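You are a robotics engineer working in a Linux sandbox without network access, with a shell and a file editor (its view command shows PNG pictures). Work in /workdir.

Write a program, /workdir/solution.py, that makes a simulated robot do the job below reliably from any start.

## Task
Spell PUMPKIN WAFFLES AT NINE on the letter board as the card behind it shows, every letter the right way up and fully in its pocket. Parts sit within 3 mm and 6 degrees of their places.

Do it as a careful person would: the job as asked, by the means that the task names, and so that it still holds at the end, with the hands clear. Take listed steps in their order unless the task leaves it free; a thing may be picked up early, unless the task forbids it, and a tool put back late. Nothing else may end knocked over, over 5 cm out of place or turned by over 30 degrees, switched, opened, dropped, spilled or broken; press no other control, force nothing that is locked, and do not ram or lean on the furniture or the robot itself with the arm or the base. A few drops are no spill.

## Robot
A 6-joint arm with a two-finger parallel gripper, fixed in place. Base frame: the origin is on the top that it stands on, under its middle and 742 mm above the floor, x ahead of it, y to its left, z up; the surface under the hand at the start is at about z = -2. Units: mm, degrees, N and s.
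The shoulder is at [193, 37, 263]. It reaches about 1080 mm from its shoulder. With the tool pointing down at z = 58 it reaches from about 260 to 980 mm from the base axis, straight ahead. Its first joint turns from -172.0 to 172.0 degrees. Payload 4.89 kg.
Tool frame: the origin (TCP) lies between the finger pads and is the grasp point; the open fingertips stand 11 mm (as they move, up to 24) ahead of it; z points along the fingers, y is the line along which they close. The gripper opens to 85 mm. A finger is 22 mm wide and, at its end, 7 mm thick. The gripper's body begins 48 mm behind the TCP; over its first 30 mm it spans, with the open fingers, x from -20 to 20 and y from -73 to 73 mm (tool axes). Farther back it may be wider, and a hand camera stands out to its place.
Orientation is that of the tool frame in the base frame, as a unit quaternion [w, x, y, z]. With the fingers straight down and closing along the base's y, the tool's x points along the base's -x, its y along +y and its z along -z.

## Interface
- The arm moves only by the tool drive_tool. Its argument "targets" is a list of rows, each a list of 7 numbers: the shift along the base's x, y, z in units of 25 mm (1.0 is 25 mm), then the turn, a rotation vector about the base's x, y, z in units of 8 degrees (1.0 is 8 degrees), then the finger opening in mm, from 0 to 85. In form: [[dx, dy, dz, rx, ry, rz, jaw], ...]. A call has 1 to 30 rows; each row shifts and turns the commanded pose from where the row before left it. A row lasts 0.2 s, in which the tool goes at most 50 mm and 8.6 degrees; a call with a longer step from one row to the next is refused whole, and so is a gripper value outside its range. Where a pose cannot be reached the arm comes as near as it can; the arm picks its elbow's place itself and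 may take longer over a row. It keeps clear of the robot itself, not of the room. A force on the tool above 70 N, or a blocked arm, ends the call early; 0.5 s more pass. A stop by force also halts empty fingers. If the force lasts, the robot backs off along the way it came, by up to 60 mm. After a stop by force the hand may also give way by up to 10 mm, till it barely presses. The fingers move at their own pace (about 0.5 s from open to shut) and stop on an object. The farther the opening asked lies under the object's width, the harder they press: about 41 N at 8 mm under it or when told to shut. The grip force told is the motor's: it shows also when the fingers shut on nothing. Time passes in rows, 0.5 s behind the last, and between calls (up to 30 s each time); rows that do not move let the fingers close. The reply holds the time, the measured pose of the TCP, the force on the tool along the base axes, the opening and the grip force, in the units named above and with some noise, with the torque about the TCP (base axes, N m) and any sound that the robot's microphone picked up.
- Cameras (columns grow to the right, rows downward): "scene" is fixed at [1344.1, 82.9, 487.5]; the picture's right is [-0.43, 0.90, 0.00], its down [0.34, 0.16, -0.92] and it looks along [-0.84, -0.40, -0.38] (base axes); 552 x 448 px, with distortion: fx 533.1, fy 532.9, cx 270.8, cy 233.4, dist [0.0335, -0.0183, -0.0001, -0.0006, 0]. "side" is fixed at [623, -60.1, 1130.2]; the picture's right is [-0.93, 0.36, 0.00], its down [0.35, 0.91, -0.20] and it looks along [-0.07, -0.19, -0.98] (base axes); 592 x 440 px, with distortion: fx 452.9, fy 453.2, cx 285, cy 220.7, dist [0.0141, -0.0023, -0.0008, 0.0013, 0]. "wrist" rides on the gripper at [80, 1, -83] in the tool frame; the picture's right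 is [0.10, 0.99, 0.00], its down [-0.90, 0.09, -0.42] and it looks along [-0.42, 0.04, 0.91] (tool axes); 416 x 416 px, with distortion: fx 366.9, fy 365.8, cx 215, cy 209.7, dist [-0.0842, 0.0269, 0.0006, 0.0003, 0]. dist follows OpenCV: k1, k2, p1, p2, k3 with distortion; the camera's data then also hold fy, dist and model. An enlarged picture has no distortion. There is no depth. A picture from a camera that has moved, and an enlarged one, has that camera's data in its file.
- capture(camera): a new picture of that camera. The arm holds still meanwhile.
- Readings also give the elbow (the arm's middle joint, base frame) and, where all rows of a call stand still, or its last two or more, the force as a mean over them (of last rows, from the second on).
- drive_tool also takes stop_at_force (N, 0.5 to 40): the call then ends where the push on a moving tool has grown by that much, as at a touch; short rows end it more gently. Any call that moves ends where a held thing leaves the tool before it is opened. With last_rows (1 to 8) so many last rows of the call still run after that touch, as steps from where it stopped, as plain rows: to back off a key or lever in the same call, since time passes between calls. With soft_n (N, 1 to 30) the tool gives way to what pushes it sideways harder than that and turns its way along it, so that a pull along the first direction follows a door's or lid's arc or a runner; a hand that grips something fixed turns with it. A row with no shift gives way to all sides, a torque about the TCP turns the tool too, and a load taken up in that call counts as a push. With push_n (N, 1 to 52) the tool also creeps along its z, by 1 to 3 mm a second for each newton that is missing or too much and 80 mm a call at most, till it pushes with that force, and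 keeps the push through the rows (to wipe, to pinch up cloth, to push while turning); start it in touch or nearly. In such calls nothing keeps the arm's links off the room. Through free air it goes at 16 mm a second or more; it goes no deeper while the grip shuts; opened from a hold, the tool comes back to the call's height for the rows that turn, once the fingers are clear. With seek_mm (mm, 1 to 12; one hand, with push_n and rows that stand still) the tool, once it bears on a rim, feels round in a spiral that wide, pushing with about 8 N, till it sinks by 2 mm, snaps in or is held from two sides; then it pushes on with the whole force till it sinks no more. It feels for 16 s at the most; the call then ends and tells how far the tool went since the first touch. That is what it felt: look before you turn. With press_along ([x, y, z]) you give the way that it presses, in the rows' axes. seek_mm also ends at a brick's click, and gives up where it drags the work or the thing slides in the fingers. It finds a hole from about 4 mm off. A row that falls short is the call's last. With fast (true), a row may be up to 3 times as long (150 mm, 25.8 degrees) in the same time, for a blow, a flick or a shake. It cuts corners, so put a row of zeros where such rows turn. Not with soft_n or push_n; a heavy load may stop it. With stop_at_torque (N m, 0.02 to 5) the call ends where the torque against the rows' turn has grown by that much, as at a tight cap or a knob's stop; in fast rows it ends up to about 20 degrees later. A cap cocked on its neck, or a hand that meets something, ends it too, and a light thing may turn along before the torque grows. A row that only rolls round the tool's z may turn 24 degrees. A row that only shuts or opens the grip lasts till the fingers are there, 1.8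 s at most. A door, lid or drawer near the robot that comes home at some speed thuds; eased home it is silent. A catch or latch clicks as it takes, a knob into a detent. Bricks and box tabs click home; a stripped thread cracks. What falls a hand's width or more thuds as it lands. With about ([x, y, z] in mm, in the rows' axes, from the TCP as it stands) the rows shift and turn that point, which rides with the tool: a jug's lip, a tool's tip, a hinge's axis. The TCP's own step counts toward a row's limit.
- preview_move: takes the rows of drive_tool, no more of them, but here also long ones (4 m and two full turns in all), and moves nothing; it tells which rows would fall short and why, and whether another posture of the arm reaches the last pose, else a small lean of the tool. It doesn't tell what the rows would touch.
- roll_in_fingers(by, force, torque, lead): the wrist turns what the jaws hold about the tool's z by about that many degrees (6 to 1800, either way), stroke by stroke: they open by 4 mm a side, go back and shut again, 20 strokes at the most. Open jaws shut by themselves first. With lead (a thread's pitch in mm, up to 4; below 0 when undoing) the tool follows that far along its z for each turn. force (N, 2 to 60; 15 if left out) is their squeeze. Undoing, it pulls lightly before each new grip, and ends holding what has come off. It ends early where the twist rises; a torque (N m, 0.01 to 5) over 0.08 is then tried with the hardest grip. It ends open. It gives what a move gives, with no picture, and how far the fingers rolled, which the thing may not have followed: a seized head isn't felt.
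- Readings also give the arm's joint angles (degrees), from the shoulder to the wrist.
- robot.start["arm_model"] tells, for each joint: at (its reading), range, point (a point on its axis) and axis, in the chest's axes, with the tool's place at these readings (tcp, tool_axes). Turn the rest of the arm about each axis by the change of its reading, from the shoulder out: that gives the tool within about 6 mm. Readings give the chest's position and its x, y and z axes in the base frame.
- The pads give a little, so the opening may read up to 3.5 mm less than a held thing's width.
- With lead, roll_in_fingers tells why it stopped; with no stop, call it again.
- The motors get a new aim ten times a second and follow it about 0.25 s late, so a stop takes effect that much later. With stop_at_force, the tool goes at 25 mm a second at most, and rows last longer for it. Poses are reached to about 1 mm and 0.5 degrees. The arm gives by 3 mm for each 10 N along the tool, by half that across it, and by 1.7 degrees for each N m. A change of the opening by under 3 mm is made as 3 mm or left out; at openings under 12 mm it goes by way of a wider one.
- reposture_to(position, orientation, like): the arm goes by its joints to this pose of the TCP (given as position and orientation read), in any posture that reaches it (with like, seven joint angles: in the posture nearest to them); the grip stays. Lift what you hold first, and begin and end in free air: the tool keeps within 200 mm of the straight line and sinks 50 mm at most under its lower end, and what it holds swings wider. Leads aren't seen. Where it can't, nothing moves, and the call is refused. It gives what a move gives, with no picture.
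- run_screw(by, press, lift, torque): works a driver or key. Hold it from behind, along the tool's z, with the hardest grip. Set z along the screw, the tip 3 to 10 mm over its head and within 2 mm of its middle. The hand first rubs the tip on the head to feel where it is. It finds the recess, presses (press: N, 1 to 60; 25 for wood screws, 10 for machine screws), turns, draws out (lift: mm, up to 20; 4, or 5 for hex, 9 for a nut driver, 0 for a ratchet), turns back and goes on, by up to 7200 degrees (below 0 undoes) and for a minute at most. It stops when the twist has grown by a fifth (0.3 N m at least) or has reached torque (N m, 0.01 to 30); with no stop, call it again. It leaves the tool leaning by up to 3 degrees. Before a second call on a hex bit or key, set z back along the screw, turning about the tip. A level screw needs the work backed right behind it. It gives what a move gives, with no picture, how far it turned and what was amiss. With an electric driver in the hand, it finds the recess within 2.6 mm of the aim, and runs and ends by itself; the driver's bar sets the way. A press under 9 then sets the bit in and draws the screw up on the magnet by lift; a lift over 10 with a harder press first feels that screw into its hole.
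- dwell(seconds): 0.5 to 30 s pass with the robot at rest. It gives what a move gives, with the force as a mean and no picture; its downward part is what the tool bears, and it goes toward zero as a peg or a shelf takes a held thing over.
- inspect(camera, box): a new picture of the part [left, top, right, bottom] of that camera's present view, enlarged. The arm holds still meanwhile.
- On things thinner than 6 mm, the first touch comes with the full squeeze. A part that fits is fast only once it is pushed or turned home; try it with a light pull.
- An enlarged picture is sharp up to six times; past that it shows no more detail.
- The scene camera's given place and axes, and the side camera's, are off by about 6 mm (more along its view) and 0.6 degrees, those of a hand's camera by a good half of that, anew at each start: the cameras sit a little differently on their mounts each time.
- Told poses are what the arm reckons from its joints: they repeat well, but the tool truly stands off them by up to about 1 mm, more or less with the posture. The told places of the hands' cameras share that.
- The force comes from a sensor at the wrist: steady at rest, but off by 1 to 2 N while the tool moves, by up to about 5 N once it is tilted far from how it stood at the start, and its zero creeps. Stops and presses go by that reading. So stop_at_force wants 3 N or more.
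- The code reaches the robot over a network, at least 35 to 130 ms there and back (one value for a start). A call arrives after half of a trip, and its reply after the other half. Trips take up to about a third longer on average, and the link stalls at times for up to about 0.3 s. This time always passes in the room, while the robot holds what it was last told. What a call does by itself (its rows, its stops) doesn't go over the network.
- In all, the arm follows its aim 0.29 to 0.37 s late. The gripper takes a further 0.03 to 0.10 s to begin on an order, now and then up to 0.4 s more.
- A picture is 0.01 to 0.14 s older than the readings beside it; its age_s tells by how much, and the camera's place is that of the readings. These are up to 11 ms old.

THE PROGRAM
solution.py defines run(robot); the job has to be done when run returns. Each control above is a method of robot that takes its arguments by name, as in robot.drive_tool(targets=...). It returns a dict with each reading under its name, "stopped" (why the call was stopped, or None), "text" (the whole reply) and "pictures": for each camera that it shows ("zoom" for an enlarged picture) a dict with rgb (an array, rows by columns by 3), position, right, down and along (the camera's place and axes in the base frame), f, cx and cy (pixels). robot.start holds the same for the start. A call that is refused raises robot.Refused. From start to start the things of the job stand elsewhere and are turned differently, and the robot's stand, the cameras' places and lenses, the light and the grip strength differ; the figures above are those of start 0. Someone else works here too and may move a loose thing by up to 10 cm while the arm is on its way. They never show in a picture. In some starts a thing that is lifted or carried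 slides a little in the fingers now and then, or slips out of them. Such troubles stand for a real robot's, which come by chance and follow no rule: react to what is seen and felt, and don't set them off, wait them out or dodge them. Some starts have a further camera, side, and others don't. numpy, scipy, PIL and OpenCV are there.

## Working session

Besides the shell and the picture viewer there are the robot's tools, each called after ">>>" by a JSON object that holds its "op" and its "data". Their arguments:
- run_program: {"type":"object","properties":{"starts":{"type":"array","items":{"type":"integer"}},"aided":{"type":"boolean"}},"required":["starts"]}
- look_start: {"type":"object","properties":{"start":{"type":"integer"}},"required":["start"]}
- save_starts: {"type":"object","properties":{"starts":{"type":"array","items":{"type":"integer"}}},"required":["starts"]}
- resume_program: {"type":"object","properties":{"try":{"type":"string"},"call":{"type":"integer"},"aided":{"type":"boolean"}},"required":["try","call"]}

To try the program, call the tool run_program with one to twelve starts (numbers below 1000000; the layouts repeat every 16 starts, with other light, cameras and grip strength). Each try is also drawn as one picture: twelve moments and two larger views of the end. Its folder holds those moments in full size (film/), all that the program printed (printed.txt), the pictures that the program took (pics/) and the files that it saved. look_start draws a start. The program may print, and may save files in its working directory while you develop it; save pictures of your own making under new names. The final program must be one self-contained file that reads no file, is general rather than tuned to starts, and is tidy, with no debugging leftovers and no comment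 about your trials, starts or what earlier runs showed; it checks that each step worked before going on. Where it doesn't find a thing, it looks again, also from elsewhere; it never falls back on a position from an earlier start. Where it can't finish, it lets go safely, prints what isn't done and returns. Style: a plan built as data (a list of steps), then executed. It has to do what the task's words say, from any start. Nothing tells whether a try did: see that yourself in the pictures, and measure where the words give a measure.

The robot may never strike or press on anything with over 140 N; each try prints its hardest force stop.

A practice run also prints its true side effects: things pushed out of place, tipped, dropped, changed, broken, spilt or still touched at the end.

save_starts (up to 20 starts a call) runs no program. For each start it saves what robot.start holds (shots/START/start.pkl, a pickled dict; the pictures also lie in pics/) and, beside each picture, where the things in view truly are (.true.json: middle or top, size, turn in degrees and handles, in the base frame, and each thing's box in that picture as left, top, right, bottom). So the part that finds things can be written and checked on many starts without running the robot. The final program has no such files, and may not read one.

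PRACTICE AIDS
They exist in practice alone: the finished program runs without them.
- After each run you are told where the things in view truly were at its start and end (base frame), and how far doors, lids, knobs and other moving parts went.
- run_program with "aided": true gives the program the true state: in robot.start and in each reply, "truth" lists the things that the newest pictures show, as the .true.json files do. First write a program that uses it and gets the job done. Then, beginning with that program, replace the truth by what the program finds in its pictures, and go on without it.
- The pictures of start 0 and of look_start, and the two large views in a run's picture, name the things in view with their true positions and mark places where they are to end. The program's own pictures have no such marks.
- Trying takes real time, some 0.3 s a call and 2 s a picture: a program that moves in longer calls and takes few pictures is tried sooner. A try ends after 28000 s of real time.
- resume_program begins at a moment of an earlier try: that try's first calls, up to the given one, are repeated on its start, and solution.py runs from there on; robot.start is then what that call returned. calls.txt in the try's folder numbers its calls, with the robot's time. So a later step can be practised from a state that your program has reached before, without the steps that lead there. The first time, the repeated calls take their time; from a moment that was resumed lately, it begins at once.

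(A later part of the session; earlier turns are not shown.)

>>> {"op": "run_program", "data": {"starts": [10,11,12]}}

```text
start 10: the program ran to its end; ended at 6030 s after 3772 calls; force stops 0; side effects: none; picture: runs/014_start10/film.png
truly, at the start (base frame, mm): letter p tile middle [213.0, 219.0, 5.0], turned -49.0 degrees; letter u tile middle [475.0, -427.0, 5.0], turned 27.0 degrees; letter m tile middle [827.0, -272.0, 5.0], turned 146.0 degrees; letter p tile middle [523.0, 276.0, 5.0], turned -76.0 degrees; letter k tile middle [827.0, -508.0, 5.0], turned 142.0 degrees; letter i tile middle [409.0, 183.0, 5.0], turned 162.0 degrees; letter n tile middle [800.0, -175.0, 5.0], turned -42.0 degrees; letter w tile middle [714.0, -42.0, 5.0], turned 68.0 degrees; letter a tile middle [819.0, -414.0, 5.0], turned 97.0 degrees; letter f tile middle [896.0, -48.0, 5.0], turned -131.0 degrees; letter f tile middle [640.0, -216.0, 5.0], turned 110.0 degrees; letter l tile middle [551.0, -372.0, 5.0], turned -144.0 degrees; letter e tile middle [628.0, -485.0, 5.0], turned -23.0 degrees; letter s tile middle [732.0, -194.0, 5.0], turned 134.0 degrees; letter a tile middle [329.0, 188.0, 5.0], turned 131.0 degrees; letter t tile middle [298.0, -194.0, 5.0], turned 103.0 degrees
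truly, at the end (base frame, mm): 
: there is no place to look from
Setback in 'put F in row 2, pocket 4': there is no place to look from
Setback in 'put F in row 2, pocket 4': there is no place to look from
Setback in 'put F in row 2, pocket 4': there is no place to look from
Setback in 'put L in row 2, pocket 5': the L slipped out of the fingers
Setback in 'put L in row 2, pocket 5': there is no place to look from
Setback in 'put L in row 2, pocket 5': there is no place to look from
Setback in 'put S in row 2, pocket 7': the S slipped out of the fingers
Setback in 'put A in row 3, pocket 1': the tile would not go into its pocket
Setback in 'put A in row 3, pocket 1': the tile would not go into its pocket
Setback in 'put T in row 3, pocket 2': the T slipped out of the fingers
Setback in 'put N in row 3, pocket 4': the tile would not go into its pocket
Setback in 'put N in row 3, pocket 4': the tile would not go into its pocket
Setback in 'put N in row 3, pocket 4': the tile would not go into its pocket
Setback in 'put F in row 2, pocket 3': there is no place to look from
Setback in 'put F in row 2, pocket 3': there is no place to look from
Setback in 'put F in row 2, pocket 3': there is no place to look from
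Setback in 'put F in row 2, pocket 4': there is no place to look from
Setback in 'put F in row 2, pocket 4': the F slipped out of the fingers
Setback in 'put L in row 2, pocket 5': its tile is not found
Setback in 'put L in row 2, pocket 5': its tile is not found
Setback in 'put L in row 2, pocket 5': its tile is not found
Setback in 'put N in row 3, pocket 4': the tile would not go into its pocket
Setback in 'put N in row 3, pocket 4': the tile would not go into its pocket
Setback in 'put N in row 3, pocket 4': the N slipped out of the fingers
Setback in 'put F in row 2, pocket 3': there is no place to look from
Setback in 'put F in row 2, pocket 3': there is no place to look from
Setback in 'put F in row 2, pocket 3': there is no place to look from
Setback in 'put L in row 2, pocket 5': there is no place to look from
Setback in 'put L in row 2, pocket 5': there is no place to look from
Setback in 'put L in row 2, pocket 5': there is no place to look from
Setback in 'put N in row 3, pocket 4': the tile would not go into its pocket
Setback in 'put N in row 3, pocket 4': the tile would not go into its pocket
Setback in 'put N in row 3, pocket 4': the tile would not go into its pocket
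Not done: put F in row 2, pocket 3; put L in row 2, pocket 5; put N in row 3, pocket 4; check the board

start 11: the program ran to its end; ended at 267 s after 147 calls; force stops 0; side effects: lb tile3 is still touched; picture: runs/014_start11/film.png
truly, at the start (base frame, mm): letter p tile middle [366.0, 171.0, 6.0], turned 115.0 degrees; letter u tile middle [557.0, 30.0, 6.0], turned 143.0 degrees; letter m tile middle [853.0, -477.0, 6.0], turned -173.0 degrees; letter p tile middle [331.0, -57.0, 6.0], turned -147.0 degrees; letter k tile middle [874.0, -366.0, 6.0], turned -61.0 degrees; letter i tile middle [514.0, -468.0, 6.0], turned -129.0 degrees; letter n tile middle [684.0, -443.0, 6.0], turned 58.0 degrees; letter w tile middle [919.0, -238.0, 6.0], turned -43.0 degrees; letter a tile middle [705.0, -545.0, 6.0], turned 70.0 degrees; letter f tile middle [796.0, -607.0, 6.0], turned -168.0 degrees; letter f tile middle [488.0, 125.0, 6.0], turned -33.0 degrees; letter l tile middle [976.0, -375.0, 6.0], turned -88.0 degrees; letter e tile middle [281.0, -302.0, 6.0], turned 96.0 degrees; letter s tile middle [914.0, -132.0, 6.0], turned -90.0 degrees; letter a tile middle [749.0, -137.0, 6.0], turned -24.0 degrees; letter t tile middle [733.0, -378.0, 6.0], turned -169.0 degrees
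truly, at the end (base frame, mm): letter p tile middle [560.0, -82.0, 64.0], turned -56.0 degrees; letter u tile middle [581.0, -113.0, 63.0], turned -56.0 degrees; letter m tile middle [602.0, -144.0, 63.0], turned -56.0 degrees; letter p tile middle [402.0, -80.0, 60.0], turned 174.0 degrees; letter k tile middle [874.0, -366.0, 6.0], turned -61.0 degrees; letter i tile middle [514.0, -468.0, 6.0], turned -129.0 degrees; letter n tile middle [684.0, -443.0, 6.0], turned 58.0 degrees; letter w tile middle [919.0, -238.0, 6.0], turned -43.0 degrees; letter a tile middle [705.0, -545.0, 6.0], turned 70.0 degrees; letter f tile middle [796.0, -607.0, 6.0], turned -168.0 degrees; letter f tile middle [488.0, 125.0, 6.0], turned -33.0 degrees; letter l tile middle [976.0, -375.0, 6.0], turned -88.0 degrees; letter e tile middle [281.0, -302.0, 6.0], turned 96.0 degrees; letter s tile middle [914.0, -132.0, 6.0], turned -90.0 degrees; letter a tile middle [749.0, -137.0, 6.0], turned -24.0 degrees; letter t tile middle [733.0, -378.0, 6.0], turned -169.0 degrees

Setback in 'put E in row 2, pocket 6': there is no free spot for the tile
Setback in 'put S in row 2, pocket 7': there is no free spot for the tile
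Setback in 'put S in row 2, pocket 7': there is no free spot for the tile
Setback in 'put S in row 2, pocket 7': there is no free spot for the tile
Setback in 'put A in row 3, pocket 1': there is no free spot for the tile
Setback in 'put A in row 3, pocket 1': there is no free spot for the tile
Setback in 'put A in row 3, pocket 1': there is no free spot for the tile
Setback in 'put T in row 3, pocket 2': there is no free spot for the tile
Setback in 'put T in row 3, pocket 2': there is no free spot for the tile
Setback in 'put T in row 3, pocket 2': there is no free spot for the tile
Setback in 'put N in row 3, pocket 4': there is no free spot for the tile
Setback in 'put N in row 3, pocket 4': there is no free spot for the tile
Setback in 'put N in row 3, pocket 4': there is no free spot for the tile
Setback in 'put I in row 3, pocket 5': there is no free spot for the tile
Setback in 'put I in row 3, pocket 5': there is no free spot for the tile
Setback in 'put I in row 3, pocket 5': there is no free spot for the tile
Setback in 'put N in row 3, pocket 6': there is no free spot for the tile
Setback in 'put N in row 3, pocket 6': there is no free spot for the tile
Setback in 'put N in row 3, pocket 6': there is no free spot for the tile
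Setback in 'put E in row 3, pocket 7': there is no free spot for the tile
Setback in 'put E in row 3, pocket 7': there is no free spot for the tile
Setback in 'put E in row 3, pocket 7': there is no free spot for the tile
Setback in 'check the board': there is no free spot for the tile
Setback in 'check the board': there is no free spot for the tile
Setback in 'check the board': there is no free spot for the tile
Setback in 'clear the hand': there is no free spot for the tile
Setback in 'clear the hand': there is no free spot for the tile
Setback in 'clear the hand': there is no free spot for the tile
Not done: put P in row 1, pocket 4; put K in row 1, pocket 5; put I in row 1, pocket 6; put N in row 1, pocket 7; put W in row 2, pocket 1; put A in row 2, pocket 2; put F in row 2, pocket 3; put F in row 2, pocket 4; put L in row 2, pocket 5; put E in row 2, pocket 6; put S in row 2, pocket 7; put A in row 3, pocket 1; put T in row 3, pocket 2; put N in row 3, pocket 4; put I in row 3, pocket 5; put N in row 3, pocket 6; put E in row 3, pocket 7; check the board; clear the hand

start 12: the program ran to its end; ended at 660 s after 373 calls; force stops 0; side effects: lb tile11 is still touched; picture: runs/014_start12/film.png
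truly, at the start (base frame, mm): letter p tile middle [496.0, 112.0, 3.0], turned -66.0 degrees; letter u tile middle [775.0, -224.0, 3.0], turned -59.0 degrees; letter m tile middle [719.0, -418.0, 3.0], turned 166.0 degrees; letter p tile middle [385.0, -325.0, 3.0], turned -131.0 degrees; letter k tile middle [443.0, 175.0, 3.0], turned -146.0 degrees; letter i tile middle [397.0, 82.0, 3.0], turned 84.0 degrees; letter n tile middle [755.0, -684.0, 3.0], turned 151.0 degrees; letter w tile middle [626.0, -454.0, 3.0], turned -42.0 degrees; letter a tile middle [370.0, 170.0, 3.0], turned -79.0 degrees; letter f tile middle [438.0, -499.0, 3.0], turned -176.0 degrees; letter f tile middle [338.0, 46.0, 3.0], turned -57.0 degrees; letter l tile middle [358.0, -147.0, 3.0], turned -112.0 degrees; letter e tile middle [862.0, -425.0, 3.0], turned 34.0 degrees; letter s tile middle [926.0, -432.0, 3.0], turned 27.0 degrees; letter a tile middle [334.0, -262.0, 3.0], turned 28.0 degrees; letter t tile middle [291.0, 102.0, 3.0], turned 148.0 degrees
truly, at the end (base frame, mm): letter p tile middle [598.0, -128.0, 61.0], turned -82.0 degrees; letter u tile middle [603.0, -167.0, 60.0], turned -82.0 degrees; letter m tile middle [608.0, -204.0, 60.0], turned -82.0 degrees; letter p tile middle [613.0, -241.0, 60.0], turned -82.0 degrees; letter k tile middle [618.0, -279.0, 60.0], turned -82.0 degrees; letter i tile middle [623.0, -316.0, 60.0], turned -82.0 degrees; letter n tile middle [755.0, -684.0, 3.0], turned 151.0 degrees; letter w tile middle [533.0, -138.0, 47.0], turned -82.0 degrees; letter a tile middle [370.0, 170.0, 3.0], turned -79.0 degrees; letter f tile middle [543.0, -212.0, 47.0], turned -82.0 degrees; letter f tile middle [548.0, -250.0, 47.0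], turned -82.0 degrees; letter l tile middle [451.0, 20.0, 68.0], turned -124.0 degrees; letter e tile middle [862.0, -425.0, 3.0], turned 34.0 degrees; letter s tile middle [926.0, -432.0, 3.0], turned 27.0 degrees; letter a tile middle [538.0, -175.0, 47.0], turned -82.0 degrees; letter t tile middle [291.0, 102.0, 3.0], turned 148.0 degrees
ut L in row 2, pocket 5': there is no free spot for the tile
Setback in 'put E in row 2, pocket 6': there is no free spot for the tile
Setback in 'put E in row 2, pocket 6': there is no free spot for the tile
Setback in 'put E in row 2, pocket 6': there is no free spot for the tile
Setback in 'put S in row 2, pocket 7': there is no free spot for the tile
Setback in 'put S in row 2, pocket 7': there is no free spot for the tile
Setback in 'put S in row 2, pocket 7': there is no free spot for the tile
Setback in 'put A in row 3, pocket 1': there is no free spot for the tile
Setback in 'put A in row 3, pocket 1': there is no free spot for the tile
Setback in 'put A in row 3, pocket 1': there is no free spot for the tile
Setback in 'put T in row 3, pocket 2': there is no free spot for the tile
Setback in 'put T in row 3, pocket 2': there is no free spot for the tile
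Setback in 'put T in row 3, pocket 2': there is no free spot for the tile
Setback in 'put N in row 3, pocket 4': there is no free spot for the tile
Setback in 'put N in row 3, pocket 4': there is no free spot for the tile
Setback in 'put N in row 3, pocket 4': there is no free spot for the tile
Setback in 'put I in row 3, pocket 5': there is no free spot for the tile
Setback in 'put I in row 3, pocket 5': there is no free spot for the tile
Setback in 'put I in row 3, pocket 5': there is no free spot for the tile
Setback in 'put N in row 3, pocket 6': there is no free spot for the tile
Setback in 'put N in row 3, pocket 6': there is no free spot for the tile
Setback in 'put N in row 3, pocket 6': there is no free spot for the tile
Setback in 'put E in row 3, pocket 7': there is no free spot for the tile
Setback in 'put E in row 3, pocket 7': there is no free spot for the tile
Setback in 'put E in row 3, pocket 7': there is no free spot for the tile
Setback in 'check the board': there is no free spot for the tile
Setback in 'check the board': there is no free spot for the tile
Setback in 'check the board': there is no free spot for the tile
Setback in 'clear the hand': there is no free spot for the tile
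Setback in 'clear the hand': there is no free spot for the tile
Setback in 'clear the hand': there is no free spot for the tile
Not done: put L in row 2, pocket 5; put E in row 2, pocket 6; put S in row 2, pocket 7; put A in row 3, pocket 1; put T in row 3, pocket 2; put N in row 3, pocket 4; put I in row 3, pocket 5; put N in row 3, pocket 6; put E in row 3, pocket 7; check the board; clear the hand
```

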